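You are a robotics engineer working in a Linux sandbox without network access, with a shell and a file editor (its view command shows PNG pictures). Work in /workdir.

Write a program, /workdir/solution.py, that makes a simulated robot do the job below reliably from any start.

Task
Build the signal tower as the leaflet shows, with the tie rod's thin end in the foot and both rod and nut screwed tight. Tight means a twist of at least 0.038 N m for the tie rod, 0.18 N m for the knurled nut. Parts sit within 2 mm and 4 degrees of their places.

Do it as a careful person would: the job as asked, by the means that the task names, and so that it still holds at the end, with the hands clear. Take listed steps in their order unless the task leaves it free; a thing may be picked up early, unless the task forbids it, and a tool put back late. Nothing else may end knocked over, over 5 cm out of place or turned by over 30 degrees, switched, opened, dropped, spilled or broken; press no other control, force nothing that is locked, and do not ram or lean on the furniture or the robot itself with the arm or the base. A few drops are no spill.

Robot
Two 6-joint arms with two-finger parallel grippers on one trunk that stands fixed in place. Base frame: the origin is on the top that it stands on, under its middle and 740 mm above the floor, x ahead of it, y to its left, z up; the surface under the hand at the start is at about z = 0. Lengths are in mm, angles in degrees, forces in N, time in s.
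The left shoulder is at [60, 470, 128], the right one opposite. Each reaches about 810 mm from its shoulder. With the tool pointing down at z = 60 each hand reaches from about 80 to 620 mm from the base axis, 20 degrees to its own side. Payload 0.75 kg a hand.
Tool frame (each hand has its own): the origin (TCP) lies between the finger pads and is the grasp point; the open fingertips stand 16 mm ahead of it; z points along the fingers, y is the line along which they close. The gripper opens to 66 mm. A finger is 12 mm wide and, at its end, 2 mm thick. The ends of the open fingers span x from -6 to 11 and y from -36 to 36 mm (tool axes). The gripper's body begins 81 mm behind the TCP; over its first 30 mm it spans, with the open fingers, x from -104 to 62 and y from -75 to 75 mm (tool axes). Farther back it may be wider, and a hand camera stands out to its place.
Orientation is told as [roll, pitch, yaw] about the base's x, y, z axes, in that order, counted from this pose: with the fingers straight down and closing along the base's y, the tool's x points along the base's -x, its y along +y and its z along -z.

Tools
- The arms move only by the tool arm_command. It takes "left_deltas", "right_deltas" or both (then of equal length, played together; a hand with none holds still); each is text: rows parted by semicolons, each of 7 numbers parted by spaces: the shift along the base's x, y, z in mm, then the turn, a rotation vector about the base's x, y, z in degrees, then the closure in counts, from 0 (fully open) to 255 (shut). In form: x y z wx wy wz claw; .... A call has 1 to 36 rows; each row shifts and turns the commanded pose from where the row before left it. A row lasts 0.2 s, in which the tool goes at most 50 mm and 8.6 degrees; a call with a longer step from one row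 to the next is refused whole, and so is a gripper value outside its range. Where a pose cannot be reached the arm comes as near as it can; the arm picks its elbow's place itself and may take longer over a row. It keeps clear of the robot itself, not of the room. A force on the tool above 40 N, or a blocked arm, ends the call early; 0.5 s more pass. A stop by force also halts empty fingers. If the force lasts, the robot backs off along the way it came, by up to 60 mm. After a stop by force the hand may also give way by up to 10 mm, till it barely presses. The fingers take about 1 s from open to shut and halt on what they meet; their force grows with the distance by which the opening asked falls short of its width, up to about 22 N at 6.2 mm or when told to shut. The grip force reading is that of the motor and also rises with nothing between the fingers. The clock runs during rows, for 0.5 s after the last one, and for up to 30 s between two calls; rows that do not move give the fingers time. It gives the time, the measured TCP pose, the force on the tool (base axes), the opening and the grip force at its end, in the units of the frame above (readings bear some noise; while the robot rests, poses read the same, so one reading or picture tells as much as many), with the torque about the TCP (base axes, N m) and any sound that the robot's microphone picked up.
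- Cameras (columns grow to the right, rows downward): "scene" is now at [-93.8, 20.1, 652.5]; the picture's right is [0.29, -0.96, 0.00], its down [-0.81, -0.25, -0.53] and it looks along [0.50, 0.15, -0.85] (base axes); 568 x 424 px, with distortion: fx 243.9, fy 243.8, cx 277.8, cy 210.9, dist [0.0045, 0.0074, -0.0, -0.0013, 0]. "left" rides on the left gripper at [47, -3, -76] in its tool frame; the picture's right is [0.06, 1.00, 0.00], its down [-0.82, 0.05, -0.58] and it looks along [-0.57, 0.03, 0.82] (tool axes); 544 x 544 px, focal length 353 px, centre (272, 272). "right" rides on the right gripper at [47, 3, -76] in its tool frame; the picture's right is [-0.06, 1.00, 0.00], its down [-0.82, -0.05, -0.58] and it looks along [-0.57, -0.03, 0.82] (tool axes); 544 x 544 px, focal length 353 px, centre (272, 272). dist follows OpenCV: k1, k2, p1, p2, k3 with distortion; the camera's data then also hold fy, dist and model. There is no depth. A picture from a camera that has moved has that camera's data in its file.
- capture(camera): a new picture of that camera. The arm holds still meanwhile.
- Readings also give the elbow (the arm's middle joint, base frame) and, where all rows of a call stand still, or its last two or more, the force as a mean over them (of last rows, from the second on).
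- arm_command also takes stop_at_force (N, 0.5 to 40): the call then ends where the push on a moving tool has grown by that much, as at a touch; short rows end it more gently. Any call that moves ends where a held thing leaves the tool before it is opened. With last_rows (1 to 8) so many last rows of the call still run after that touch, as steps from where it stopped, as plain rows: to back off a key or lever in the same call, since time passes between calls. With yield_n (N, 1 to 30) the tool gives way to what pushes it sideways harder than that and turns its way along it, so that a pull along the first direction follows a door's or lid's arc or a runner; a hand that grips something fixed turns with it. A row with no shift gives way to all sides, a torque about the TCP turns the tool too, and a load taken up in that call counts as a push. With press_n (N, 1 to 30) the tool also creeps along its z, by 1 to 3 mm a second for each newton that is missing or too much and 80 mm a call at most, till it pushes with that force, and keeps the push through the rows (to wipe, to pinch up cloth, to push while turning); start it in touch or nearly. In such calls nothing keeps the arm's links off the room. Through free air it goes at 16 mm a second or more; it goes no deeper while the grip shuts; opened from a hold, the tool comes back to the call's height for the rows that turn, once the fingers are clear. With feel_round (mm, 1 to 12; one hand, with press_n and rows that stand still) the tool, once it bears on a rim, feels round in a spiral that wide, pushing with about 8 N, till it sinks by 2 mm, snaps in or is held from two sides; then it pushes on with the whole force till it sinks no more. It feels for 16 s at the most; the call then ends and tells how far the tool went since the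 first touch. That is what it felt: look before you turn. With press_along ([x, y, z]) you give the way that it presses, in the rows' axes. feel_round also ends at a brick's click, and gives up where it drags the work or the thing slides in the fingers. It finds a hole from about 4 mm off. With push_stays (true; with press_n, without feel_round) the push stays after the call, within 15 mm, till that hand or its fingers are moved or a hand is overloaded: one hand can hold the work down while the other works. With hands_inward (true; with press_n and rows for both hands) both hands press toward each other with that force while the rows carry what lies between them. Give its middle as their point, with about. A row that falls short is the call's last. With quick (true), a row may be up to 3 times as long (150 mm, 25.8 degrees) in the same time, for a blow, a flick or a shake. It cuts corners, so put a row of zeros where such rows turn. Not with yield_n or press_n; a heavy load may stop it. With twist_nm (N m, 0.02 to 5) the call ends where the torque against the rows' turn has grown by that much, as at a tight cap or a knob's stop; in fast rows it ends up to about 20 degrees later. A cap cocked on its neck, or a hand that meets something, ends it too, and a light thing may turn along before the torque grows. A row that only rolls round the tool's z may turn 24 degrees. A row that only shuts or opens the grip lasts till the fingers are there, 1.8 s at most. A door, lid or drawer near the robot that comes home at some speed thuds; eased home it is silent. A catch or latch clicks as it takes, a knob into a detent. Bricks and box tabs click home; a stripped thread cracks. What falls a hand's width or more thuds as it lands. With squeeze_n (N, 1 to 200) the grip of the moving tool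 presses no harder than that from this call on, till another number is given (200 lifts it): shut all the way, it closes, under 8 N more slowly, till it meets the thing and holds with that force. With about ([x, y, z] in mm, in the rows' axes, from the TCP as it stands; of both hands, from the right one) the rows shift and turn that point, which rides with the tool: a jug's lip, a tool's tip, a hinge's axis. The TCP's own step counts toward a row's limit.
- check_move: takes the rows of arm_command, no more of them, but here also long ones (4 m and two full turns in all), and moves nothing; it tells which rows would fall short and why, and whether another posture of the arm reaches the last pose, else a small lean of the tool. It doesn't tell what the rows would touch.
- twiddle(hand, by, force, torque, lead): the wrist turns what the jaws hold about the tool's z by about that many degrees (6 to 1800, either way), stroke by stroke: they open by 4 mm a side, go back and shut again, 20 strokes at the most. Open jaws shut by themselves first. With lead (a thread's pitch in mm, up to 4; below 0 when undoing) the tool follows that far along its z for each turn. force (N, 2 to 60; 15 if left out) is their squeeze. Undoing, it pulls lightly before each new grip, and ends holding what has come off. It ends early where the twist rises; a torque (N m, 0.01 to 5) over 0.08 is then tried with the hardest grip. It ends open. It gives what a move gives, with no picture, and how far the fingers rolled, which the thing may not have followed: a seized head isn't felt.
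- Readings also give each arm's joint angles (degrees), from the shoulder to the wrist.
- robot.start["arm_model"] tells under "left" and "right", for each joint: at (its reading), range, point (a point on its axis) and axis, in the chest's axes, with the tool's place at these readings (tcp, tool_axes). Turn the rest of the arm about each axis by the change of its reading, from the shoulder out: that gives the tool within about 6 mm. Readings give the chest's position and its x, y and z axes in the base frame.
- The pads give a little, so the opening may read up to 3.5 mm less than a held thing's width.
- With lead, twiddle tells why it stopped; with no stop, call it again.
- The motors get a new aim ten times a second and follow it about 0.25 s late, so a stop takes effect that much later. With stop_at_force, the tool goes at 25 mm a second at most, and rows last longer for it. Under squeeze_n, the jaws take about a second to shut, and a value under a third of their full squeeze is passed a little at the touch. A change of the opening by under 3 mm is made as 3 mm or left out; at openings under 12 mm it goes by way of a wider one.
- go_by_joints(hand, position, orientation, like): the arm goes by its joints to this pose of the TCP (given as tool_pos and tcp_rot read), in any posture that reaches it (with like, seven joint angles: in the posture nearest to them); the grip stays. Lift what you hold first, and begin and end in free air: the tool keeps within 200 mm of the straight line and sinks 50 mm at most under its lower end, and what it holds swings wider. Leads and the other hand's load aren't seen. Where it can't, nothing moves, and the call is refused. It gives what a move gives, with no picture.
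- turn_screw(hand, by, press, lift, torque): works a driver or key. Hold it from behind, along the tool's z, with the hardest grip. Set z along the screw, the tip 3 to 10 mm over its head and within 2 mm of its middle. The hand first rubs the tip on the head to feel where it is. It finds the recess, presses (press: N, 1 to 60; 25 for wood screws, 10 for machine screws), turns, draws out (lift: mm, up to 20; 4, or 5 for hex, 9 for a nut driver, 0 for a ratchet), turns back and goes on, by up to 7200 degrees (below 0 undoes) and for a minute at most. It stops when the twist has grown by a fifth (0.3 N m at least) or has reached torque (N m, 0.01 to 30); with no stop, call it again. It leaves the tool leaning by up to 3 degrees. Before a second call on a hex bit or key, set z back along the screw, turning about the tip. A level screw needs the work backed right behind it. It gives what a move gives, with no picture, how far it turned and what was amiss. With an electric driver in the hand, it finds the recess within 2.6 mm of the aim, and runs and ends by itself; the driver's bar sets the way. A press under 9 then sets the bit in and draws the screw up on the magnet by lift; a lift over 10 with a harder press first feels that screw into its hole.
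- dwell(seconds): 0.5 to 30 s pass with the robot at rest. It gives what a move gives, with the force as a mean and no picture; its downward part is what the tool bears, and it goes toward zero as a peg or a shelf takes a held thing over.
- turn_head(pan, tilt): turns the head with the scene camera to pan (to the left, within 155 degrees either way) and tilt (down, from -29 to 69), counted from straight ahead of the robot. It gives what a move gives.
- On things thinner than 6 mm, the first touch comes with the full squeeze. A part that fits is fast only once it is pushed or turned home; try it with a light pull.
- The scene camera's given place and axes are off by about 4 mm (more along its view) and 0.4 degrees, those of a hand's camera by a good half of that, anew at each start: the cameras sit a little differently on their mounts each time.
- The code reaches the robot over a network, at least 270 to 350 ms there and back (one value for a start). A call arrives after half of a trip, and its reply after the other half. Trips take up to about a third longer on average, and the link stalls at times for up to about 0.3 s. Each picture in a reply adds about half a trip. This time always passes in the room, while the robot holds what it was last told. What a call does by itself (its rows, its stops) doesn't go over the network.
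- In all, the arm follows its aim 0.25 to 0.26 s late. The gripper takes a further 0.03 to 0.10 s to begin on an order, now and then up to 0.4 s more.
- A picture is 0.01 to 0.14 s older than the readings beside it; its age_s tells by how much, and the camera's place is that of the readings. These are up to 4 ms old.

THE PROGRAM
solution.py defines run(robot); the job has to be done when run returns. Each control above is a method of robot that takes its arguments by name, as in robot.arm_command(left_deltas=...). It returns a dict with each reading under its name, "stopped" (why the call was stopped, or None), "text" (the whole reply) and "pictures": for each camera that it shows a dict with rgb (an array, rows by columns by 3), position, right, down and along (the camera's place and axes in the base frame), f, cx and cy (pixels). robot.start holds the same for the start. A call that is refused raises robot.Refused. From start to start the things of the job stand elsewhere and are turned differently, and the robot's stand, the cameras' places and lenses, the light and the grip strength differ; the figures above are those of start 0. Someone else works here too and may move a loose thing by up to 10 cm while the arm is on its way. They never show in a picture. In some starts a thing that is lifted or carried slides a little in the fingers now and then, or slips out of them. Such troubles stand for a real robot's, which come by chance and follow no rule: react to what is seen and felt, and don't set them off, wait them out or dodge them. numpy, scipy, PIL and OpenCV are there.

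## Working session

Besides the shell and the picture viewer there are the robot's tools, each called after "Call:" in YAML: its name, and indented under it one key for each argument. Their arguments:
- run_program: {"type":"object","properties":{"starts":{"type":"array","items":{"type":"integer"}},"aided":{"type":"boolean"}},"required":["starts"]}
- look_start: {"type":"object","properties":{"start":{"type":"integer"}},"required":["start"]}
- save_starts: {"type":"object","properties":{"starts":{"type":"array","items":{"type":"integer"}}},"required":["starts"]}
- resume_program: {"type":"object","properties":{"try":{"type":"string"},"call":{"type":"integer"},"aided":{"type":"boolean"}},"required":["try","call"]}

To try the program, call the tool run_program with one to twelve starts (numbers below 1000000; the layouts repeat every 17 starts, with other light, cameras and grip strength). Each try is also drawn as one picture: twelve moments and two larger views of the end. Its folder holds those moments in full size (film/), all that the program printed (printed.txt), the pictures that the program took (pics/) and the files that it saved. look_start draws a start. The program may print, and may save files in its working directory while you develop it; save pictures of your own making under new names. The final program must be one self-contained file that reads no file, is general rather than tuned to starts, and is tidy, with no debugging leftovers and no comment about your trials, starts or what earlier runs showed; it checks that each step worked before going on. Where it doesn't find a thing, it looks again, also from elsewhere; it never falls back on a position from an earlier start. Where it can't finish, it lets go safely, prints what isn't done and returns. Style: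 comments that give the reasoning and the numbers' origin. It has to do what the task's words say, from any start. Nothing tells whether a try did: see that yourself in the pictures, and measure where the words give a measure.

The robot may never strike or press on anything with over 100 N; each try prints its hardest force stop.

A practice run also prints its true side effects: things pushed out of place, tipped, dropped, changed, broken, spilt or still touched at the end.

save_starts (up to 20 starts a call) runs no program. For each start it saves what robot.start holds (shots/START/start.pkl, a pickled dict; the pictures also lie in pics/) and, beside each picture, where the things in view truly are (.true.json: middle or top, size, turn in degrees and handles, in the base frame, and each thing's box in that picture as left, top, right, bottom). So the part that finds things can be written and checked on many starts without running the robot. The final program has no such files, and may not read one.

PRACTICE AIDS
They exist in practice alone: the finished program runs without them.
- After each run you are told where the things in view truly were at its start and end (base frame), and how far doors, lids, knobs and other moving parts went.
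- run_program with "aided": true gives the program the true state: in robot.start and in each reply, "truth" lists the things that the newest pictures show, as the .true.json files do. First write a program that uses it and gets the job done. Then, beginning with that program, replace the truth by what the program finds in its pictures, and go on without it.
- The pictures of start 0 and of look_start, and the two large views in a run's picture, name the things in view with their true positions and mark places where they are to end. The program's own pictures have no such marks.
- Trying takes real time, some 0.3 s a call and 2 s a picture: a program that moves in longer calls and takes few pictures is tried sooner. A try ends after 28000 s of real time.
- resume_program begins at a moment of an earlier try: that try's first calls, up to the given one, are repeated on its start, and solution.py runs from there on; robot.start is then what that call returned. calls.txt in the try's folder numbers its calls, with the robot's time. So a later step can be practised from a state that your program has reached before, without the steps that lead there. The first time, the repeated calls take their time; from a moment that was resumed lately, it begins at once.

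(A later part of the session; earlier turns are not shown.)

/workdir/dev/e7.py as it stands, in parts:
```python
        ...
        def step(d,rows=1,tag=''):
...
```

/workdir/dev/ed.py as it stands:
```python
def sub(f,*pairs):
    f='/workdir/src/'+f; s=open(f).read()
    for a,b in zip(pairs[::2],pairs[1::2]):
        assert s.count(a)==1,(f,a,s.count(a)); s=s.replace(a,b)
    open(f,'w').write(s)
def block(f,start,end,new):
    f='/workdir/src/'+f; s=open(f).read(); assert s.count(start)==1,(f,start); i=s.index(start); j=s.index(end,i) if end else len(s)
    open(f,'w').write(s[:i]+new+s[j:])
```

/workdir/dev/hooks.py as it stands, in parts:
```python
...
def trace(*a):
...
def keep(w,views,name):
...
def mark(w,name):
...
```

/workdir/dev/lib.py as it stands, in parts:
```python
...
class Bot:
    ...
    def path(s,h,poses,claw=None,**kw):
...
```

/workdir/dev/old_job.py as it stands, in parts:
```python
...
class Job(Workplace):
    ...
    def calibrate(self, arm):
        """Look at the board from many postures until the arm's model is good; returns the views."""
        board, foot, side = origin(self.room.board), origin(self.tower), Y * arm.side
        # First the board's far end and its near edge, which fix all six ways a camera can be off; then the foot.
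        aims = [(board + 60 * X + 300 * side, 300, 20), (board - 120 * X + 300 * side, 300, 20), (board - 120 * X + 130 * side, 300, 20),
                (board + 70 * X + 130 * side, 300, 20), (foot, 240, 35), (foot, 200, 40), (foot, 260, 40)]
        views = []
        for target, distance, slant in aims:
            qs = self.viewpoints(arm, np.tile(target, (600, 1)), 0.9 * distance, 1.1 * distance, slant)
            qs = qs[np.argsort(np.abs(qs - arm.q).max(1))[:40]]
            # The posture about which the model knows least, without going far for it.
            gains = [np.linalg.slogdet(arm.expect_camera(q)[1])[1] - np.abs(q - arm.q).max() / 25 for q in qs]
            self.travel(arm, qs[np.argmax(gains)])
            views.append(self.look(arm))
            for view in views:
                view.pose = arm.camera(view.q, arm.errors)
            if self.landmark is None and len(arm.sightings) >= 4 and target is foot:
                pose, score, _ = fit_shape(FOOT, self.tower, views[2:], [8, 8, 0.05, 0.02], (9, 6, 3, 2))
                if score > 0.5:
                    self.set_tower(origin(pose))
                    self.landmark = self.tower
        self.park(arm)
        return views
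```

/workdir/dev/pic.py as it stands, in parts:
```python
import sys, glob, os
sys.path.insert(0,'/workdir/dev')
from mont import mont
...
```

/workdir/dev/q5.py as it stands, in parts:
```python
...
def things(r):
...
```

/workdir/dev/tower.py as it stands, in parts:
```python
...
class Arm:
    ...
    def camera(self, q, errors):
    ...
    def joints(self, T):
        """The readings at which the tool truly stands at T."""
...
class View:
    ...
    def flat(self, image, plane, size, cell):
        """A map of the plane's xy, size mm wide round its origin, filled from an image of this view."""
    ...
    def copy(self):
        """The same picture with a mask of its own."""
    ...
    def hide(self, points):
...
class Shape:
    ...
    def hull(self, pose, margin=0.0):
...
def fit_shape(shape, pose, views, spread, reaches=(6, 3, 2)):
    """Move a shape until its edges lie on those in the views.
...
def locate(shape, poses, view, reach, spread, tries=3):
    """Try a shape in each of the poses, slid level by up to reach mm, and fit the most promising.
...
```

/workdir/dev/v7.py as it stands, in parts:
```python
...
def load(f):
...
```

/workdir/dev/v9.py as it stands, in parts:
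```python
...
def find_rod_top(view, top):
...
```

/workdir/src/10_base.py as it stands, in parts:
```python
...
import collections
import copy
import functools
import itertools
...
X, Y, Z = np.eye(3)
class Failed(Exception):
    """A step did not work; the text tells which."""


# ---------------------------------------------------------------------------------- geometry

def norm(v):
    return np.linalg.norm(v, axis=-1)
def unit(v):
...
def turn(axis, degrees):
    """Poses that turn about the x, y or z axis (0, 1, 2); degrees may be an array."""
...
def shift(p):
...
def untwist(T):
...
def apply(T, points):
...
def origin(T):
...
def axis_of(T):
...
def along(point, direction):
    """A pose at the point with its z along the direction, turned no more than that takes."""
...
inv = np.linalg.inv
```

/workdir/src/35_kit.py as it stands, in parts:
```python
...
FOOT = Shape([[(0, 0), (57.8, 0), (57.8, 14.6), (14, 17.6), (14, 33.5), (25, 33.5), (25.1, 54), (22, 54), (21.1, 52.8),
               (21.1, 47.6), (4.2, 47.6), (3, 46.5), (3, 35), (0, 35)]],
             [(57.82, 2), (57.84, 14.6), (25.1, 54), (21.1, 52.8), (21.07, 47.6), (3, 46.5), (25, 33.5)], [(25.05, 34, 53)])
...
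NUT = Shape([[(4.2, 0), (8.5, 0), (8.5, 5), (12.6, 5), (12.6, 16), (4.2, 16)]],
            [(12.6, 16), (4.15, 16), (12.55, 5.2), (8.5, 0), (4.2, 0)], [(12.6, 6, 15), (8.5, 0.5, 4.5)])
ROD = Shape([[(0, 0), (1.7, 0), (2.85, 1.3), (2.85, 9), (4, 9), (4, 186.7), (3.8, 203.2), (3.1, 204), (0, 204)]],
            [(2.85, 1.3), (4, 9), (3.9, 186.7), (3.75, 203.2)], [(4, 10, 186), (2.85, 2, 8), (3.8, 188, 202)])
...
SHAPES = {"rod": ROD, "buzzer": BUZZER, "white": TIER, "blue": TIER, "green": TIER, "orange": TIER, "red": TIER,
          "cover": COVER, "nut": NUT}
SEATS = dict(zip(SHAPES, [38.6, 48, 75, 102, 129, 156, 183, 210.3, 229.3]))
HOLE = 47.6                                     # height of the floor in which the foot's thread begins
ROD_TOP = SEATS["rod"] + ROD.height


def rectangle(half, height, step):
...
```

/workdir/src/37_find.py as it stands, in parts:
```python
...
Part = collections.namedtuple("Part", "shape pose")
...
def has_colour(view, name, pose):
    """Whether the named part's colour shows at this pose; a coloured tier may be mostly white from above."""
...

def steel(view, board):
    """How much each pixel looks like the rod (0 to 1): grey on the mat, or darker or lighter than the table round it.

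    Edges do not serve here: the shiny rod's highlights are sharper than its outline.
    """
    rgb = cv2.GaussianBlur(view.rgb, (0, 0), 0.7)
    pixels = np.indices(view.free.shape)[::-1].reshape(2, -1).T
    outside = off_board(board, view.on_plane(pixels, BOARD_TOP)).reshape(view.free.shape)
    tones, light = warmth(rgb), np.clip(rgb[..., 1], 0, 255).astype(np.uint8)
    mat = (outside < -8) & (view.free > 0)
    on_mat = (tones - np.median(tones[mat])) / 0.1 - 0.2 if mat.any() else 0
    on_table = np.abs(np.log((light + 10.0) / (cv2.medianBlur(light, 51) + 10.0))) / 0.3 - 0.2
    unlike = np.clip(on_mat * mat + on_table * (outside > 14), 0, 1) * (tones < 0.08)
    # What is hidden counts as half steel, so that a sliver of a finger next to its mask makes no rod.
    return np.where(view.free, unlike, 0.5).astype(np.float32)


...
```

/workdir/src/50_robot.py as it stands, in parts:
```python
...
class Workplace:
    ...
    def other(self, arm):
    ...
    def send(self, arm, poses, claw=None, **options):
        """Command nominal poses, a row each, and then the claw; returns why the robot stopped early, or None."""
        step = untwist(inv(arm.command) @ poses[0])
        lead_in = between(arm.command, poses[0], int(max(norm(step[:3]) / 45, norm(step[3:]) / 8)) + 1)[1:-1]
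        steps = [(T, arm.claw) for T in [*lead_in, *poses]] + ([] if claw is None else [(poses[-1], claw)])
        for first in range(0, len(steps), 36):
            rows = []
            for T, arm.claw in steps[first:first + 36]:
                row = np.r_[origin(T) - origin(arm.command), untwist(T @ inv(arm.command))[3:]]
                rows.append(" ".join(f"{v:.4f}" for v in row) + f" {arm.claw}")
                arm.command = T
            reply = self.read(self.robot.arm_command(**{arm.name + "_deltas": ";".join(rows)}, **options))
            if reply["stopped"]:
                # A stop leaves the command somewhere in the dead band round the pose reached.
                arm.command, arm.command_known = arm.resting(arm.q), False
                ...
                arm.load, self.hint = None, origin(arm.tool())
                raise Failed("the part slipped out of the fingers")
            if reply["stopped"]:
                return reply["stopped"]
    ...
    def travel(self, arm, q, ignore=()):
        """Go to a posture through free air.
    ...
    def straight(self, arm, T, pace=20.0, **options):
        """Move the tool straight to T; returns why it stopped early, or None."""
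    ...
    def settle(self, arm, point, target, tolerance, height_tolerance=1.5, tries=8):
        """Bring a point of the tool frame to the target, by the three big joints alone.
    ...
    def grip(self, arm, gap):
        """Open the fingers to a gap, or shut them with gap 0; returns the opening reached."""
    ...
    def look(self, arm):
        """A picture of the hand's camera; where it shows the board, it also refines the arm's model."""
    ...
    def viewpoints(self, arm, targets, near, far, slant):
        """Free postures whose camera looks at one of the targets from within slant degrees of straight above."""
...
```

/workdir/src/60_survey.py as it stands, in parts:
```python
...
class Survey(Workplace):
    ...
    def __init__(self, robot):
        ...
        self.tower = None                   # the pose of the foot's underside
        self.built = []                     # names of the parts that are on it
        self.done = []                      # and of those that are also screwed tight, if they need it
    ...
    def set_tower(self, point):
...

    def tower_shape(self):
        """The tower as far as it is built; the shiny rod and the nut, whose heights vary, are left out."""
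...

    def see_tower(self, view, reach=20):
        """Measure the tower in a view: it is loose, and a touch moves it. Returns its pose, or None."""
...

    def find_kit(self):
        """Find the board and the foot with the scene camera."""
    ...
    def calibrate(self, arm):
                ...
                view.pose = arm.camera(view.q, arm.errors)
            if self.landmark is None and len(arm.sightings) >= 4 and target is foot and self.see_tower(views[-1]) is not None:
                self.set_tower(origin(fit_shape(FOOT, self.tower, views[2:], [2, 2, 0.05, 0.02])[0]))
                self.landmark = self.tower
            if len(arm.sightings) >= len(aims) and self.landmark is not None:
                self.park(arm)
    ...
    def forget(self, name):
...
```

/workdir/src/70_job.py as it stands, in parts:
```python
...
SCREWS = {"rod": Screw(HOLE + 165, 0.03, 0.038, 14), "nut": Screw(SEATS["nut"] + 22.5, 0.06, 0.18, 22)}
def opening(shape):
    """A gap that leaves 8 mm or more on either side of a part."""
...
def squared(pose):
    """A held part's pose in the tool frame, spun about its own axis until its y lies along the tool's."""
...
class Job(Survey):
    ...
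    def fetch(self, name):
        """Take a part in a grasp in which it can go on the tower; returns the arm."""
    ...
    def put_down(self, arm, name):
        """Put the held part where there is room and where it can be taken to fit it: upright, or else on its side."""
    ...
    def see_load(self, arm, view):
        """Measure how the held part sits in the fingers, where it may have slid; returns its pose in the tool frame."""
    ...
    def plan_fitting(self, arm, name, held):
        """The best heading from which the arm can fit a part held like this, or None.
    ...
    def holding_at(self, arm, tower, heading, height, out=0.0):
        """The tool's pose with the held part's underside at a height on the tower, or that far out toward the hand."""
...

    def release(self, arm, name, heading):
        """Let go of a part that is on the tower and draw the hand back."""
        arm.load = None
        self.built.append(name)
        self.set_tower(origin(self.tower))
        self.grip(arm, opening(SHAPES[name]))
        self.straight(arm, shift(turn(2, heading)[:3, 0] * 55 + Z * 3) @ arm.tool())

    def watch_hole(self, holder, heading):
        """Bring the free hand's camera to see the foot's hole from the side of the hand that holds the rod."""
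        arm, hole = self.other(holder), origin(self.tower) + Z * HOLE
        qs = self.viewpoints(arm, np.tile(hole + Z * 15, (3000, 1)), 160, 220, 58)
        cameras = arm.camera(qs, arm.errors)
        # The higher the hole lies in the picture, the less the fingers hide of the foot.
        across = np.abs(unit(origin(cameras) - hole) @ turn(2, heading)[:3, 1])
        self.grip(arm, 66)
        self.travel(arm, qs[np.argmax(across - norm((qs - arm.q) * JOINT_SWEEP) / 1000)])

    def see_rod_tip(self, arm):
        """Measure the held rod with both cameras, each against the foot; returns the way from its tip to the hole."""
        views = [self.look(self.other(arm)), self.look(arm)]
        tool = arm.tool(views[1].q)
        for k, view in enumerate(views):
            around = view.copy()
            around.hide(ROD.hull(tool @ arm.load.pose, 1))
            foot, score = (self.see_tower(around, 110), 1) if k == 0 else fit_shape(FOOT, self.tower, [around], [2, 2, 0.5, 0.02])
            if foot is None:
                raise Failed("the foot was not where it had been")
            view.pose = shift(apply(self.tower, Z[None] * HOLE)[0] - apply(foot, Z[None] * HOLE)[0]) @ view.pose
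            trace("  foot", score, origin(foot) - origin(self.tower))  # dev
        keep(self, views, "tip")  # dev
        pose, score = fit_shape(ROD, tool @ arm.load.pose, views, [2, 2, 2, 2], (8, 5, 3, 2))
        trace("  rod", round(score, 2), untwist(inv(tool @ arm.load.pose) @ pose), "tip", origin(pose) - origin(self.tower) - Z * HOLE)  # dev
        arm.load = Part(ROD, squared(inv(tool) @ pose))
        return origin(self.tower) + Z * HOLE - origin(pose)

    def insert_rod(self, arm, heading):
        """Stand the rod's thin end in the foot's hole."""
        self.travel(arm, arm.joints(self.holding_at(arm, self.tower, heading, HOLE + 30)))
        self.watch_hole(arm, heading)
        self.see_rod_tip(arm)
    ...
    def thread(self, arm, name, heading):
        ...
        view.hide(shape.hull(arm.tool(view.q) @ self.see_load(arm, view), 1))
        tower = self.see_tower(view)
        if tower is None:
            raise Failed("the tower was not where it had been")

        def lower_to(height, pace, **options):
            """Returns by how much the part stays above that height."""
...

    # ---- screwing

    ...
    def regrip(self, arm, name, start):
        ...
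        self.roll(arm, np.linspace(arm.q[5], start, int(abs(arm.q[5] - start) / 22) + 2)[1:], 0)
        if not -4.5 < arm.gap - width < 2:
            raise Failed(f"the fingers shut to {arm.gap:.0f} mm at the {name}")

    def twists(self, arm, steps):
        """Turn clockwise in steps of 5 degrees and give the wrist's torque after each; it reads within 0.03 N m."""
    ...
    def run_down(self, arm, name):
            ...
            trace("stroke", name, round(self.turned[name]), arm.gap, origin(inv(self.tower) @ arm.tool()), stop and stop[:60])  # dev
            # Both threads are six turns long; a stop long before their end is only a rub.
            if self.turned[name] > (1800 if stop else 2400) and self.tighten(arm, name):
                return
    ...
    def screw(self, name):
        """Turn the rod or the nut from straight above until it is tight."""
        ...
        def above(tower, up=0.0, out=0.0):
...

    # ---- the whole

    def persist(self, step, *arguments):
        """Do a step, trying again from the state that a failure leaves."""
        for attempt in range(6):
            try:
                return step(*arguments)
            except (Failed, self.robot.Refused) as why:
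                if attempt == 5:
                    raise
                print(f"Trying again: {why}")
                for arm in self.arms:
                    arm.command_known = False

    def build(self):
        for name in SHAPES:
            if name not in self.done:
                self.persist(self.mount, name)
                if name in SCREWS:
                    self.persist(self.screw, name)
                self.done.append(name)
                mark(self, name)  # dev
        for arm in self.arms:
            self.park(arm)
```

```bash
cd /workdir; for d in runs/03[0-2]*; do grep -h "  rod " $d/trace.txt 2>/dev/null| tail -1 | sed 's/.*rod \([0-9.]*\).*tip/\1/'; done | tr '\n' ' '; python3 - <<'E'
import sys; sys.path.insert(0,'/workdir/dev')
from ed import *
sub('37_find.py','''def steel(view, board):''','''def find_rod_top(view, expected):
    """The middle of the standing rod's end face, an even disc 3 mm in radius, up to 2.5 mm from the expected pose."""
    image = view.flat(view.image, expected, (13, 13), 0.1)
    slope = np.sqrt(sum((cv2.Sobel(image, -1, *order, scale=1 / 8) ** 2).sum(2) for order in ((1, 0), (0, 1))))
    radius = np.hypot(*np.mgrid[-40:41, -40:41]) / 10
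    rim, face = np.abs(radius - 3) < 0.2, radius < 2.5
    template = (rim / rim.sum() - 1.5 * face / face.sum()).astype(np.float32)
    # The face may be lighter or darker than its chamfer, so all slopes over the grain count alike.
    votes = cv2.matchTemplate(slope / (slope + 0.003), template, cv2.TM_CCORR)
    return apply(expected, np.r_[(np.array(cv2.minMaxLoc(votes)[3]) - (len(votes) - 1) / 2) / 10, 0][None])[0]


def steel(view, board):''')
sub('35_kit.py','''ROD_TOP = SEATS["rod"] + ROD.height
''','''ROD_TOP = SEATS["rod"] + ROD.height
THREAD = 6.0                                    # both threads run down by six turns of 1 mm
''')
block('60_survey.py','    def see_tower(','    def find_kit(','''    def see_tower(self, view):
        """Measure the tower in a view and return its pose: it is loose, so a touch or a person may move it."""
        shape, spread = self.tower_shape(), [3, 3, 1, 0.2]
        pose, score = fit_shape(shape, self.tower, [view], spread)
        for enough, steps in ((0.6, [0]), (0.45, np.arange(-90, 91, 30))):
            if score < enough:
                places = shift(np.array([(x, y, 0) for x in steps for y in steps])) @ self.tower
                pose, score = max((pose, score), *locate(shape, places, view, 20, spread), key=lambda fit: fit[1])
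        trace("tower", round(score, 2), origin(pose) - origin(self.tower), axis_of(pose)[:2] * 57.3)  # dev
        if score < 0.4:
            self.tower_is_lost = True
            raise Failed("the tower was not where it had been")
        self.tower_is_lost = False
        self.set_tower(origin(pose))
        return pose

    def is_seated(self, name, view):
        """Whether the view shows the named part where it should be on the tower, rather than caught higher up."""
        shape, seat = SHAPES[name], SEATS[name] + THREAD * (name == "nut")
        (pose, score), (_, caught) = (locate(shape, [self.tower @ shift(Z * (seat + up))], view, 4, [2, 2, 1.5, 0.3])[0] for up in (0, 6))
        trace("seated", name, round(score, 2), round(caught, 2), has_colour(view, name, pose))  # dev
        return score > max(0.4, caught - 0.1) and has_colour(view, name, pose)

''')
sub('60_survey.py','''        self.built = []   ''','''        self.tower_is_lost = False          # whether the last look for it was in vain
        self.built = []   ''',
'''            if self.landmark is None and len(arm.sightings) >= 4 and target is foot and self.see_tower(views[-1]) is not None:
                self.set_tower(origin(fit_shape(FOOT, self.tower, views[2:], [2, 2, 0.05, 0.02])[0]))
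                self.landmark = self.tower
''','''            if self.landmark is None and len(arm.sightings) >= 4 and target is foot:
                with contextlib.suppress(Failed):           # the next view of the foot will serve as well
                    self.see_tower(views[-1])
                    self.set_tower(origin(fit_shape(FOOT, self.tower, views[2:], [2, 2, 0.05, 0.02])[0]))
                    self.landmark = self.tower
''')
sub('10_base.py','import copy\n','import contextlib\nimport copy\n')
block('70_job.py','    def release(self','    # ---- screwing','''    def release(self, arm, name, heading):
        """Let go of a part at the tower and draw the hand back."""
        arm.load = None
        self.grip(arm, opening(SHAPES[name]))
        self.straight(arm, shift(turn(2, heading)[:3, 0] * 55 + Z * 3) @ arm.tool())

    def face_tower(self, arm, height, heading=None):
        """Bring a hand's camera to see the tower at a height, if need be square to a heading."""
        point = origin(self.tower) + Z * height
        qs = self.viewpoints(arm, np.tile(point, (3000, 1)), 160, 220, 58)
        if not len(qs):
            raise Failed(f"the {arm.name} camera cannot get to see the tower")
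        rays = unit(origin(arm.camera(qs, arm.errors)) - point)
        aslant = norm(rays[:, :2]) if heading is None else np.abs(rays @ turn(2, heading)[:3, 1])
        self.grip(arm, 66)
        self.travel(arm, qs[np.argmax(aslant - norm((qs - arm.q) * JOINT_SWEEP) / 1000)])

    def see_rod_tip(self, arm):
        """Measure the held rod with both cameras, each against the foot; returns the way from its tip to the hole."""
        views = [self.look(self.other(arm)), self.look(arm)]
        tool, held = arm.tool(views[1].q), arm.load.pose
        for view in views:
            around = view.copy()
            around.hide(ROD.hull(tool @ held, 1))
            # The fingers hide too much of the foot from the holding hand's camera to search for it there.
            foot = self.see_tower(around) if view is views[0] else fit_shape(FOOT, self.tower, [around], [2, 2, 0.5, 0.02])[0]
            view.pose = shift(apply(self.tower, Z[None] * HOLE)[0] - apply(foot, Z[None] * HOLE)[0]) @ view.pose
        keep(self, views, "tip")  # dev
        pose, score = fit_shape(ROD, tool @ held, views, [2, 2, 2, 2], (8, 5, 3, 2))
        if score < 0.7:                                     # it has swung between the pads
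            swung = locate(ROD, tool @ turn(1, np.arange(-30, 31, 2.0)) @ held, views[0], 12, [2, 2, 2, 2])
            pose, score = max((pose, score), *(fit_shape(ROD, guess, views, [2, 2, 2, 2]) for guess, _ in swung), key=lambda fit: fit[1])
        # A slide along its length shows only at the tip, so it has to be tried out.
        slid = max((fit_shape(ROD, pose @ shift(Z * up), views, [1, 1, 2, 0.5], (3, 2, 2)) for up in np.arange(-18, 10, 3.0)), key=lambda fit: fit[1])
        trace("  rod", round(score, 2), round(slid[1], 2), untwist(inv(tool @ held) @ pose), (origin(slid[0]) - origin(pose))[2].round(1), "tip", origin(pose) - origin(self.tower) - Z * HOLE)  # dev
        if slid[1] > score + 0.03:
            pose, score = slid
        if score < 0.45:
            raise Failed("the rod could not be made out in the fingers")
        arm.load = Part(ROD, squared(inv(tool) @ pose))
        return origin(self.tower) + Z * HOLE - origin(pose)

    def insert_rod(self, arm, heading):
        """Stand the rod's thin end in the foot's hole."""
        self.travel(arm, arm.joints(self.holding_at(arm, self.tower, heading, HOLE + 30)))
        self.face_tower(self.other(arm), HOLE + 15, heading)
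        self.see_rod_tip(arm)
        try:
            for _ in range(4):
                self.straight(arm, self.holding_at(arm, self.tower, heading, HOLE + 10), 8)
                for _ in range(3):
                    self.settle(arm, origin(arm.load.pose), origin(self.tower) + Z * (HOLE + 4), 0.5)
                    if norm(self.see_rod_tip(arm)[:2]) < 1:
                        break
                # The tip sinks 2.6 mm before its thread meets the foot's; the rest is the soft arm's push.
                self.straight(arm, shift(-Z * 11) @ arm.tool(), 3)
                way = self.see_rod_tip(arm)
                if norm(way[:2]) < 1.3 and way[2] > 1:
                    self.add("rod")
                    self.release(arm, "rod", heading)
                    return
            raise Failed("the rod's tip did not find the hole")
        except Failed:
            if arm.load:
                self.straight(arm, shift(Z * 25) @ arm.tool(), 8)
            raise

    def thread(self, arm, name, heading):
        """Lower a part over the rod onto the one below, or the nut onto the rod's thread."""
        shape = SHAPES[name]
        self.travel(arm, arm.joints(self.holding_at(arm, self.tower, heading, ROD_TOP + 10, -shape.radius - 18)))
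        view = self.look(arm)
        keep(self, [view], name + "_over")  # dev
        view.hide(shape.hull(arm.tool(view.q) @ self.see_load(arm, view), 1))
        tower = self.see_tower(view)
        if norm(origin(tower) - origin(self.holding_at(arm, tower, heading, 0) * 0 + tower)) > 1e9:  # dev
            pass  # dev
        # The bore forgives little over 1 mm, and the tower's base tells less than that about the rod's top.
        top = find_rod_top(view, tower @ shift(Z * ROD_TOP))
        trace("rod top", top - apply(tower, Z[None] * ROD_TOP)[0])  # dev
        tower = along(origin(tower), top - origin(tower))

        def lower_to(height, pace, **options):
            """Returns by how much the part stays above that height."""
            stop = self.straight(arm, self.holding_at(arm, tower, heading, height), pace, **options)
            lag = origin(inv(tower) @ arm.tool() @ arm.load.pose) - Z * height
            trace("lower", round(height), lag, self.reply[arm.name + "_wrist_force"], stop)  # dev
            return lag[2]

        try:
            lower_to(ROD_TOP + 10, 15)
            lower_to(ROD_TOP + 3, 5)
            self.settle(arm, origin(arm.load.pose), top + Z * 3, 0.6 if shape is NUT else 1.0)
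            # The nut goes 6.6 mm down before its thread meets the rod's; the others catch 3 mm down or not at all.
            entered = lower_to(ROD_TOP - 7, 2) < 3.5 if shape is NUT else lower_to(ROD_TOP - 10, 3) < 5.5
            if entered and shape is not NUT:
                entered = lower_to(SEATS[name] + 8, 10, stop_at_force=20) < 6 and lower_to(SEATS[name] - 3, 4) < 7
            if not entered:
                lower_to(ROD_TOP + 10, 10)
                raise Failed(f"the {name} did not go down the rod")
        except Slipped:
            print(f"The {name} slipped over the rod; it may have slid down it.")
        self.add(name)
        self.release(arm, name, heading)
        for attempt in range(3):
            if attempt:
                self.face_tower(arm, SEATS[name])
            view = self.look(arm)
            keep(self, [view], name + "_after")  # dev
            with contextlib.suppress(Failed):
                self.see_tower(view)
                if self.is_seated(name, view):
                    return
        self.built.remove(name)
        raise Failed(f"the {name} is not on its seat")

    def mount(self, name):
        """Take a part, unless a hand holds it already, and put it on the tower."""
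        arm = next((arm for arm in self.arms if arm.load), None) or self.fetch(name)
        heading = self.plan_fitting(arm, name, arm.load.pose)
        if heading is None:
            self.put_down(arm, name)
            raise Failed(f"the {name} has slid too far in the fingers")
        if name == "rod":
            self.insert_rod(arm, heading)
        else:
            self.thread(arm, name, heading)

''')
sub('70_job.py','''        if norm(origin(tower) - origin(self.holding_at(arm, tower, heading, 0) * 0 + tower)) > 1e9:  # dev
            pass  # dev
''','',
'''        tower = self.see_tower(view)
        if tower is None:
            raise Failed("the tower was not where it had been")
        try:
            self.straight(arm, above(tower, 8), 10)''','''        tower = self.see_tower(view)
        try:
            self.straight(arm, above(tower, 8), 10)''',
'''        if not -4.5 < arm.gap - width < 2:
            raise''','''        if not -4.5 < arm.gap - width < 2:
            if arm.gap < width / 2:                         # it is not there
                self.built.remove(name)
            raise''',
'if self.turned[name] > (1800 if stop else 2400) and','if self.turned[name] > 360 * (THREAD - 1 if stop else THREAD + 0.7) and',
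'# Both threads are six turns long; a stop long before their end is only a rub.','# A stop long before the thread\'s end is only a rub; past its end, slipping fingers need not stop.')
sub('60_survey.py','''    def tower_shape(self):''','''    def add(self, name):
        """Count a part as on the tower."""
        self.built.append(name)
        self.turned[name] = 0
        self.set_tower(origin(self.tower))

    def tower_shape(self):''')
sub('10_base.py','''    """A step did not work; the text tells which."""
''','''    """A step did not work; the text tells which."""


class Slipped(Failed):
    """A part has left the fingers."""
''')
sub('50_robot.py','raise Failed("the part slipped out','raise Slipped("the part slipped out')
block('70_job.py','    # ---- the whole',None,'''    # ---- the whole

    def fit(self, name):
        """One step of the leaflet, from wherever an earlier attempt has left it."""
        if self.tower_is_lost:
            self.find_tower()
        if name not in self.built:
            self.mount(name)
        if name in SCREWS:
            self.screw(name)
        self.done.append(name)
        mark(self, name)  # dev

    def persist(self, step, *arguments):
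        """Do a step, trying again from the state that a failure leaves."""
        for attempts_left in reversed(range(8)):
            try:
                return step(*arguments)
            except (Failed, self.robot.Refused) as why:
                if not attempts_left:
                    raise
                print(f"Trying again: {why}.")
                trace(traceback.format_exc(-3))  # dev
                for arm in self.arms:
                    arm.command_known = False
                if not any(arm.load for arm in self.arms):  # a missed or dropped part may have moved others
                    for name in list(self.parts):
                        self.forget(name, keep_hint=True)

    def build(self):
        if not self.done:
            self.persist(self.prepare)
            mark(self, "prepared")  # dev
        for name in SHAPES:
            if name not in self.done:
                self.persist(self.fit, name)

    def withdraw(self):
        """Put down what is still held and fold both arms away."""
        for arm in sorted(self.arms, key=lambda arm: arm.load is not None):
            try:
                if arm.load:
                    self.persist(self.put_down, arm, None)
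                self.persist(self.park, arm)
            except (Failed, self.robot.Refused) as why:
                print(f"The {arm.name} arm stays where it is: {why}.")


def run(robot):
    job = Job(robot)
    try:
        job.build()
    except (Failed, robot.Refused) as why:
        print(f"Giving up: {why}.")
    job.withdraw()
    left = [name for name in SHAPES if name not in job.done]
    print("Not fitted: " + ", ".join(left) + "." if left else "The tower is built; rod and nut are tight.")
''')
E
```

```text
0.87 [ 0.2  0.1 -2.6] 0.9 [ 0.3  0.2 -2.5] 0.9 [ 0.2  0.1 -2.7] 0.91 [-0.  -0.  -2.8] 0.92 [ 0.4  0.2 -2.4] 0.86 [ 0.2  0.1 -2.7] 0.89 [-0.   0.  -2.9] 0.9 [ 0.2  0.  -2.6] 0.88 [-0. -0. -3.] 
```

Call:
run_program:
  starts: [39,45]
  aided: true

```text
start 39: the program ran to its end; ended at 1026 s after 509 calls; force stops 0; side effects: none; picture: runs/036_start39/film.png
truly, at the start (base frame, mm): buzzer middle [211.0, -193.0, 26.0], turned 89.0 degrees; white lamp tier middle [321.0, 170.0, 26.0], turned 10.0 degrees; blue lamp tier middle [436.0, 40.0, 26.0], turned 96.0 degrees; green lamp tier middle [176.0, 347.0, 26.0], turned 62.0 degrees; orange lamp tier middle [253.0, 286.0, 26.0], turned -93.0 degrees; red lamp tier middle [176.0, -38.0, 26.0], turned -94.0 degrees; tower cover middle [164.0, 190.0, 17.0], turned 166.0 degrees; tie rod middle [416.0, -108.0, 25.0], turned 0.0 degrees; knurled nut middle [468.0, -202.0, 13.0], turned -95.0 degrees; tower foot middle [265.0, 70.0, 36.0], turned -90.0 degrees; tower kit board middle [310.0, 70.0, 13.0], turned -90.0 degrees; signal tower leaflet middle [575.0, 70.0, 133.0], turned -90.0 degrees
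truly, at the end (base frame, mm): buzzer middle [262.0, 68.0, 74.0], turned 55.0 degrees; white lamp tier middle [262.0, 69.0, 100.0], turned 10.0 degrees; blue lamp tier middle [262.0, 69.0, 127.0], turned 112.0 degrees; green lamp tier middle [262.0, 69.0, 154.0], turned -37.0 degrees; orange lamp tier middle [261.0, 69.0, 181.0], turned -153.0 degrees; red lamp tier middle [261.0, 69.0, 208.0], turned -134.0 degrees; tower cover middle [261.0, 69.0, 228.0], turned -118.0 degrees; tie rod middle [262.0, 68.0, 150.0], turned -174.0 degrees; knurled nut middle [262.0, 68.0, 246.0], turned 160.0 degrees; tower foot middle [262.0, 68.0, 36.0], turned -95.0 degrees; tower kit board middle [310.0, 70.0, 13.0], turned -90.0 degrees
Trying again: the buzzer did not go down the rod.
Trying again: the green did not go down the rod.
END 9 1026.3 cpu 72

start 45: the program ran to its end; ended at 1074 s after 539 calls; force stops 0; side effects: none; picture: runs/036_start45/film.png
truly, at the start (base frame, mm): buzzer middle [189.0, -280.0, 26.0], turned -32.0 degrees; white lamp tier middle [325.0, 188.0, 26.0], turned -174.0 degrees; blue lamp tier middle [362.0, -169.0, 26.0], turned 76.0 degrees; green lamp tier middle [198.0, 194.0, 26.0], turned -47.0 degrees; orange lamp tier middle [288.0, 307.0, 21.0], turned 12.0 degrees; red lamp tier middle [241.0, 100.0, 26.0], turned -113.0 degrees; tower cover middle [161.0, 94.0, 16.0], turned -111.0 degrees; tie rod middle [416.0, -208.0, 25.0], turned 0.0 degrees; knurled nut middle [268.0, -338.0, 17.0], turned -119.0 degrees; tower foot middle [265.0, -30.0, 36.0], turned -90.0 degrees; tower kit board middle [310.0, -30.0, 13.0], turned -90.0 degrees; signal tower leaflet middle [567.0, -30.0, 133.0], turned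 -90.0 degrees
truly, at the end (base frame, mm): buzzer middle [263.0, -26.0, 74.0], turned 92.0 degrees; white lamp tier middle [263.0, -26.0, 100.0], turned 180.0 degrees; blue lamp tier middle [263.0, -25.0, 127.0], turned 94.0 degrees; green lamp tier middle [263.0, -26.0, 154.0], turned 0.0 degrees; orange lamp tier middle [263.0, -25.0, 181.0], turned 113.0 degrees; red lamp tier middle [263.0, -26.0, 208.0], turned -96.0 degrees; tower cover middle [262.0, -26.0, 228.0], turned -30.0 degrees; tie rod middle [263.0, -26.0, 150.0], turned -179.0 degrees; knurled nut middle [263.0, -26.0, 246.0], turned -77.0 degrees
Trying again: the part slipped out of the fingers.
Trying again: the nut did not get tight.
END 9 1073.7 cpu 90
```

```bash
cd /workdir; grep -v "lower\|^\[[0-9 ]*\] tower\|found\|confirm\|rod top\|seated\|held" runs/036_start45/trace.txt | cut -c1-220; grep -B9 -A1 "Traceback" runs/036_start39/trace.txt | cut -c1-150; grep tighten runs/036_start39/trace.txt
```

```text
[68 109] ==== CHECKPOINT prepared
[77 142] take rod [1.2 0.  0.9] 7.0 [ 22.7  19.3 108.6  41.4  46.6 -84.6]
[87 161]   rod 0.9 0.9 [ 0.3  0.7 -1.   0.4 -0.1 -0. ] -0.1 tip [ 0.9  0.4 29.2]
[93 169]   rod 0.93 0.93 [-0.1  0.   0.6 -0.   0.1 -0. ] 0.0 tip [-0.   0.1  4. ]
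[98 175]   rod 0.95 0.96 [ 1.7  1.3  0.2  0.8 -1.   0. ] 0.0 tip [ 0.1  0.  -2.6]
[120 219] stroke rod 299 6.7 [  0.2  -0.8 212.9] None
[123 231] stroke rod 598 7.0 [  0.9  -2.6 214.4] None
[126 244] stroke rod 898 7.0 [  0.8  -1.9 214.8] None
[129 256] stroke rod 1197 7.0 [  0.5  -2.2 215.8] None
[132 269] stroke rod 1495 7.0 [  1.2  -2.6 215.8] None
[135 282] stroke rod 1794 7.0 [  0.8  -3.1 217.8] None
[138 294] stroke rod 2093 7.0 [  1.2  -2.9 218.8] None
[141 304] stroke rod 2198 7.0 [  1.4  -3.3 218.2] stopped in row 9 (right hand): the torque grew by the amount
[168 336] tighten slip rod 0.064 [ 46 125  76  66  28  35  57  95  86  43  72  67 101  82]
[172 344] ==== CHECKPOINT rod
[182 362] take buzzer [ 0.2 -0.7  0.8] 47.3 [ 59.   20.9 115.6  -1.9  89.9  -1.8]
[203 404] ==== CHECKPOINT buzzer
[212 431] take white [-0.5 -0.7  1. ] 47.5 [-26.3  16.7 124.1 -62.3  51.9 -49.5]
[213 433] Traceback (most recent call last):
  File "/workdir/dev/tower.py", line 1116, in straight
    return self.follow(arm, qs, pace, **options)
           ~~~~~~~~~~~^^^^^^^^^^^^^^^^^^^^^^^^^^
  File "/workdir/dev/tower.py", line 1091, in follow
    return self.send(arm, arm.nominal_base @ chain(np.array(aims))[2], **options)
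           ~~~~~~~~~^^^^^^^^^^^^^^^^^^^^^^^^^^^^^^^^^^^^^^^^^^^^^^^^^^^^^^^^^^^^^
  File "/workdir/dev/tower.py", line 1064, in send
    raise Slipped("the part slipped out of the fingers")
tower.Slipped: the part slipped out of the fingers

[255 524] take white [ 0.   0.8 -0.7] 47.3 [-29.1  17.  122.1 -61.2  50.5 -53.4]
[271 553] ==== CHECKPOINT white
[280 574] take blue [ 0.5 -0.8 -0.8] 47.3 [ 59.4  15.1 126.  -76.   38.2 -51.7]
[296 602] ==== CHECKPOINT blue
[306 625] take green [-0.5 -0.2  0.8] 47.3 [-38.8  19.6 120.8 -41.4  73.1 -34.6]
[321 652] ==== CHECKPOINT green
[334 680] take orange [ 0.5 -0.9  0.3] 47.3 [-37.1  18.5 123.6   5.5  85.2   5.4]
[350 709] ==== CHECKPOINT orange
[357 722] take red [-0.4  0.  -0.6] 47.3 [-44.   21.6 116.6 -60.3  56.  -51.8]
[372 748] ==== CHECKPOINT red
[380 764] take cover [ 0.3 -0.1  0.3] 48.2 [-65.1  17.  111.2 -22.4  54.  -59.5]
[395 789] ==== CHECKPOINT cover
[405 808] take nut [-0.   0.4 -0.4] 25.0 [ 58.8   7.3 134.7 -33.8  66.8 -29.6]
[439 867] stroke nut 300 24.7 [ -0.6   1.5 248.4] None
[442 878] stroke nut 506 23.3 [ -5.5   4.5 245.1] stopped in row 13 (right hand): the torque grew by the amoun
[445 886] stroke nut 536 23.0 [ -6.2   4.9 245.4] stopped in row 5 (right hand): the torque grew by the amount
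[448 891] stroke nut 538 23.0 [ -4.3   5.  245.1] stopped in row 4 (right hand): the torque grew by the amount
[451 896] stroke nut 557 23.0 [ -3.8   5.4 244.9] stopped in row 5 (right hand): the torque grew by the amount
[454 902] stroke nut 584 22.8 [ -3.6   5.2 245.1] stopped in row 5 (right hand): the torque grew by the amount
[457 907] stroke nut 585 23.0 [ -2.8   5.7 245.2] stopped in row 4 (right hand): the torque grew by the amount
[460 912] stroke nut 596 23.0 [ -2.4   6.  245. ] stopped in row 4 (right hand): the torque grew by the amount
[463 918] stroke nut 640 23.0 [ -2.8   5.5 245.2] stopped in row 7 (right hand): the torque grew by the amount
[466 923] stroke nut 649 23.5 [ -2.5   6.  244.9] stopped in row 4 (right hand): the torque grew by the amount
[469 930] stroke nut 684 23.0 [ -2.5   5.5 245. ] stopped in row 6 (right hand): the torque grew by the amount
[472 936] stroke nut 719 22.8 [ -1.8   4.9 244.9] stopped in row 6 (right hand): the torque grew by the amount
[475 943] stroke nut 749 23.3 [ -2.    5.3 244.8] stopped in row 5 (right hand): the torque grew by the amount
[478 948] stroke nut 755 23.3 [ -2.6   6.6 244.8] stopped in row 4 (right hand): the torque grew by the amount
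[482 956] Traceback (most recent call last):
  File "/workdir/dev/tower.py", line 1825, in fit
    self.screw(name)
    ~~~~~~~~~~^^^^^^
  File "/workdir/dev/tower.py", line 1809, in screw
    self.run_down(arm, name)
    ~~~~~~~~~~~~~^^^^^^^^^^^
  File "/workdir/dev/tower.py", line 1787, in run_down
    raise Failed(f"the {name} did not get tight")
tower.Failed: the nut did not get tight

[494 978] stroke nut 1054 24.5 [ -0.8   2.  250.2] None
[497 992] stroke nut 1353 24.2 [ -1.1   3.7 249.4] None
[500 1004] stroke nut 1653 24.2 [ -1.   3. 250.] None
[503 1018] stroke nut 1952 24.2 [ -1.5   4.4 247.2] None
[506 1029] stroke nut 2178 24.2 [ -2.1   2.  247.6] stopped in row 14 (right hand): the torque grew by the amoun
[532 1061] tighten nut 0.08 [ 89 135 147 158 189 187 174 162 189 185 271 249 260]
[536 1068] ==== CHECKPOINT nut
[192 386] confirm buzzer 0.94 [0.2 0.3 0.4] True
[192 386] found buzzer [ -99.  -262.7   25.9] 0
[195 394] take buzzer [ 0.9  0.4 -0. ] 47.3 [ 32.7  11.5 132.3  60.   60.8  43.6]
[201 406] held 0.77 [ 0.8  0.3 -0.3 -0.3 -0.7 -0. ]
[201 406] tower 0.71 [-0.1 -0.2  0.4] [ 0. -0.]
[201 406] rod top [-0.4 -0.1  0. ]
[202 408] lower 253 [ 0.1 -0.5 -0.9] [3.2, 6.6, 2.1] None
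[203 409] lower 246 [ 0.1 -0.5 -0.8] [4.5, 6.9, 2.2] None
[204 412] lower 233 [-1.   0.6  7. ] [4.3, 4.3, 3.7] None
[205 413] Traceback (most recent call last):
  File "/workdir/dev/tower.py", line 1823, in fit
--
[283 573] confirm green 0.99 [-0.2  0.3 -0.1] True
[283 573] found green [-134.4  277.2   25.4] 2
[287 582] take green [-0.8  0.2  0.2] 47.6 [-78.8   7.1 139.   30.9  75.   19. ]
[293 593] held 0.72 [ 0.1  0.3  0.1  1.3  0.1 -0. ]
[293 593] tower 0.82 [0.3 0.2 0.3] [0.1 0.1]
[293 593] rod top [-1.  -0.3  0. ]
[294 596] lower 253 [ 0.2 -0.   0.6] [2.2, -4.7, 1.3] None
[295 597] lower 246 [0.8 1.7 0.2] [1.3, -3.5, 0.4] None
[297 600] lower 233 [ 2.4 -1.3  6.3] [-1.9, -0.6, 9.2] None
[298 602] Traceback (most recent call last):
  File "/workdir/dev/tower.py", line 1823, in fit
[180 365] tighten rod 0.039 [ 75  40  89 104 101 108]
[502 1013] tighten nut 0.044 [ 84 127 102 114 140 170 180 239 195  76 160 223 230 255 248 279]
```

```bash
cd /workdir; cat > dev/q7.py <<'E'
from q5 import *
run,a,b=sys.argv[1],int(sys.argv[2]),int(sys.argv[3]); names=sys.argv[4:]
log=pickle.load(open(run+'/log.pkl','rb'))
for k in range(a,b+1):
    n,kw,r=log[k]
    if 'left_tool_pos' not in r: continue
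    s='left' if 'left_deltas' in kw or kw.get('hand')=='left' else 'right'; T=things(r); rows=kw.get(s+'_deltas','').split(';')
    print(k,n[:3],s[0],len(rows),rows[-1][-3:],r[s+'_tool_pos'],np.delete(r[s+'_joint angles'],2).tolist(),'F',r[s+'_wrist_force'],r[s+'_finger_gap'],'STOP' if r['stopped'] else '',*[f"{[int(v) for v in x['centre']]}t{x.get('tilt')}" for q in names for m,x in T.items() if q in m])
E
python3 dev/q7.py runs/036_start45 431 447 nut foot; python3 dev/q7.py runs/036_start45 116 130 rod foot;  python3 dev/q7.py runs/036_start39 202 205 buzz rod;  python3 dev/q7.py runs/036_start39 294 298 green rod
```

```text
431 arm r 2 100 [264.2, -38.0, 260.5] [63.0, 29.1, 41.8, 4.4, 110.2, 4.2] F [-1.8, -4.0, -2.3] 42.0  [267, -32, 253]t0 [267, -32, 36]t0
432 arm r 2 100 [265.2, -36.5, 263.8] [63.0, 29.1, 41.2, 4.4, 109.9, 4.2] F [-3.5, -6.2, -3.8] 42.0  [267, -32, 253]t0 [267, -32, 36]t0
433 arm r 2 100 [266.0, -36.5, 258.9] [63.0, 29.1, 42.1, 4.2, 109.4, 4.2] F [1.4, 2.5, 2.9] 42.0  [267, -32, 253]t0 [267, -32, 36]t0
434 arm r 2 100 [264.6, -38.8, 262.2] [63.0, 28.6, 42.3, 4.2, 109.7, 4.2] F [2.4, 5.1, 0.1] 42.0  [267, -32, 253]t0 [267, -32, 36]t0
435 arm r 2 100 [264.4, -38.3, 262.4] [62.9, 28.6, 42.2, 4.4, 109.6, 4.2] F [-2.6, -4.1, -3.0] 42.0  [267, -32, 253]t0 [267, -32, 36]t0
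436 arm r 2 100 [264.9, -37.2, 262.1] [62.9, 28.9, 41.7, 4.4, 109.7, 4.2] F [-3.8, -6.9, -4.5] 42.0  [267, -32, 253]t0 [267, -32, 36]t0
437 arm r 2 115 [264.9, -37.3, 262.6] [62.9, 29.2, 41.1, 4.4, 110.3, 4.1] F [-2.7, -5.9, -3.8] 36.0  [267, -32, 253]t0 [267, -32, 36]t0
438 arm r 11 255 [266.2, -36.2, 259.6] [62.8, 29.3, 41.6, 4.4, 109.6, -149.8] F [-2.2, -5.1, -0.3] 24.7  [267, -32, 253]t0 [267, -32, 36]t0
439 arm r 16 255 [265.0, -35.4, 258.7] [63.0, 29.4, 41.6, 4.5, 109.7, 149.5] F [-1.6, -3.3, -1.2] 24.7  [267, -32, 252]t0 [266, -32, 36]t0
440 arm r 2 115 [265.6, -35.1, 258.8] [63.0, 29.4, 41.5, 4.4, 109.6, 149.7] F [-1.1, 0.7, -0.2] 35.8  [266, -32, 252]t0 [266, -32, 36]t0
441 arm r 17 255 [266.8, -34.7, 255.9] [62.9, 29.4, 42.1, 4.2, 109.0, -149.9] F [0.9, 0.5, -0.2] 23.3  [266, -32, 252]t0 [266, -32, 36]t0
442 arm r 16 255 [260.2, -32.5, 255.6] [63.4, 29.7, 41.7, 5.2, 109.7, 56.9] F [-5.1, -6.5, 0.2] 23.3 STOP [264, -27, 252]t0 [263, -27, 36]t0
443 arm r 2 115 [260.3, -32.2, 255.6] [63.5, 29.7, 41.7, 5.0, 109.6, 56.8] F [-0.2, 0.5, -0.8] 36.2  [263, -27, 252]t0 [263, -27, 36]t0
444 arm r 13 255 [260.1, -33.0, 255.9] [63.3, 29.3, 42.4, 5.4, 109.1, -150.1] F [-4.2, -6.2, 0.2] 23.0  [263, -27, 252]t0 [263, -27, 36]t0
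445 arm r 16 255 [259.4, -32.0, 255.9] [63.3, 29.3, 42.4, 5.4, 108.9, -120.6] F [0.0, -0.3, 0.2] 23.0 STOP [263, -27, 251]t0 [263, -27, 36]t0
446 arm r 2 115 [259.1, -31.4, 255.8] [63.4, 29.3, 42.4, 5.7, 108.8, -121.0] F [-0.8, 0.2, 0.4] 36.0  [263, -27, 251]t0 [263, -27, 36]t0
447 arm r 4 255 [261.6, -31.8, 255.6] [63.2, 29.3, 42.5, 5.3, 108.6, -150.3] F [2.5, 3.6, 4.9] 23.0  [263, -27, 251]t0 [263, -27, 36]t0
116 arm r 2 100 [263.0, -32.7, 223.6] [63.5, 26.6, 53.2, 4.1, 100.5, 4.2] F [1.0, -0.2, 1.5] 39.8  [265, -30, 156]t0 [265, -30, 36]t0
117 arm r 2 100 [263.2, -34.3, 223.7] [63.4, 26.4, 53.5, 4.0, 100.6, 4.1] F [3.3, 7.4, 2.4] 39.8  [265, -30, 156]t0 [265, -30, 36]t0
118 arm r 2 182 [263.0, -34.5, 223.6] [63.2, 26.3, 53.6, 4.4, 100.5, 4.1] F [3.6, 6.7, 2.8] 19.0  [265, -30, 156]t0 [265, -30, 36]t0
119 arm r 11 255 [263.2, -34.6, 223.6] [63.3, 26.2, 53.8, 4.2, 100.2, -149.5] F [2.8, 7.0, 1.9] 6.7  [265, -30, 156]t0 [265, -30, 36]t0
120 arm r 16 255 [263.8, -35.3, 223.1] [63.2, 26.1, 54.0, 4.2, 100.2, 149.1] F [2.7, 6.4, 0.9] 6.7  [266, -31, 155]t0 [266, -31, 36]t0
121 arm r 2 182 [263.5, -35.4, 223.7] [63.2, 26.0, 54.1, 4.2, 100.1, 149.1] F [4.0, 7.1, 1.0] 18.7  [266, -31, 155]t0 [266, -31, 36]t0
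122 arm r 17 255 [262.8, -35.9, 225.1] [63.2, 26.0, 53.9, 4.2, 100.4, -150.0] F [0.4, 3.0, 0.1] 6.7  [266, -31, 155]t0 [266, -31, 36]t0
123 arm r 16 255 [264.4, -37.0, 224.6] [63.0, 26.0, 54.0, 4.2, 100.5, 149.3] F [0.5, 1.9, 0.3] 7.0  [266, -31, 154]t0 [266, -31, 36]t0
124 arm r 2 182 [264.4, -37.0, 224.7] [63.0, 26.0, 54.0, 4.2, 100.4, 149.3] F [-0.4, -0.5, -1.4] 19.0  [266, -31, 154]t0 [266, -31, 36]t0
125 arm r 17 255 [264.1, -36.0, 225.6] [63.1, 25.9, 53.8, 4.1, 100.4, -149.9] F [1.1, 2.8, -0.7] 7.0  [266, -31, 154]t0 [266, -31, 36]t0
126 arm r 16 255 [264.3, -36.3, 225.0] [63.0, 25.9, 54.0, 4.3, 100.2, 149.1] F [0.9, 2.0, 0.5] 7.0  [266, -32, 153]t0 [266, -31, 36]t0
127 arm r 2 182 [264.3, -37.0, 225.2] [63.0, 25.9, 54.0, 4.1, 100.4, 149.3] F [1.1, 1.7, -0.3] 19.0  [266, -32, 153]t0 [266, -32, 36]t0
128 arm r 17 255 [264.4, -35.9, 226.6] [63.1, 25.8, 53.8, 4.0, 100.3, -150.0] F [0.4, 1.7, -0.1] 7.0  [266, -32, 153]t0 [266, -32, 36]t0
129 arm r 16 255 [264.0, -36.6, 226.0] [63.1, 25.8, 53.9, 4.2, 100.4, 148.9] F [2.5, 4.0, -0.5] 7.0  [266, -32, 153]t0 [266, -32, 36]t0
130 arm r 2 182 [264.3, -37.0, 226.0] [63.1, 25.8, 54.0, 4.1, 100.5, 149.3] F [0.2, 0.8, -0.6] 19.0  [266, -32, 152]t0 [266, -32, 36]t0
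202 arm r 4 255 [268.4, 65.1, 290.8] [58.2, 19.4, 65.1, 37.1, 60.9, 132.8] F [3.2, 6.6, 2.1] 47.3  [265, 70, 277]t1 [265, 70, 150]t0
203 arm r 3 255 [268.3, 65.2, 284.0] [58.2, 19.1, 66.8, 37.4, 59.5, 131.4] F [4.5, 6.9, 2.2] 47.3  [265, 70, 270]t1 [265, 70, 150]t0
204 arm r 6 255 [267.2, 66.2, 278.8] [58.4, 18.7, 68.7, 38.1, 57.5, 130.3] F [4.3, 4.3, 3.7] 47.3  [264, 71, 265]t1 [265, 70, 150]t0
205 arm r 3 255 [267.0, 65.4, 290.5] [58.4, 18.7, 66.5, 37.3, 59.3, 131.9] F [-4.1, -4.3, -4.1] 47.3  [264, 70, 277]t1 [265, 70, 150]t0
294 arm l 5 255 [263.7, 61.2, 290.0] [78.6, -2.4, 94.4, -43.1, 60.3, -119.3] F [2.2, -4.7, 1.3] 47.6  [265, 70, 279]t1 [265, 70, 150]t0
295 arm l 3 255 [264.0, 62.7, 282.6] [78.5, -2.8, 96.4, -44.0, 58.8, -118.3] F [1.3, -3.5, 0.4] 47.6  [266, 71, 272]t1 [265, 70, 150]t0
296 arm l 2 255 [264.0, 61.3, 283.2] [78.6, -2.6, 96.0, -44.0, 59.0, -118.0] F [-0.7, 3.4, -2.0] 47.6  [266, 70, 272]t1 [265, 70, 150]t0
297 arm l 6 255 [264.9, 59.6, 275.8] [78.5, -2.5, 97.8, -45.4, 56.9, -116.5] F [-1.9, -0.6, 9.2] 47.6  [267, 69, 265]t2 [265, 70, 150]t0
298 arm l 3 255 [263.8, 59.7, 288.8] [78.8, -2.5, 95.2, -44.4, 59.4, -118.1] F [-0.3, 1.0, -1.8] 47.6  [265, 69, 278]t2 [265, 70, 150]t0
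```

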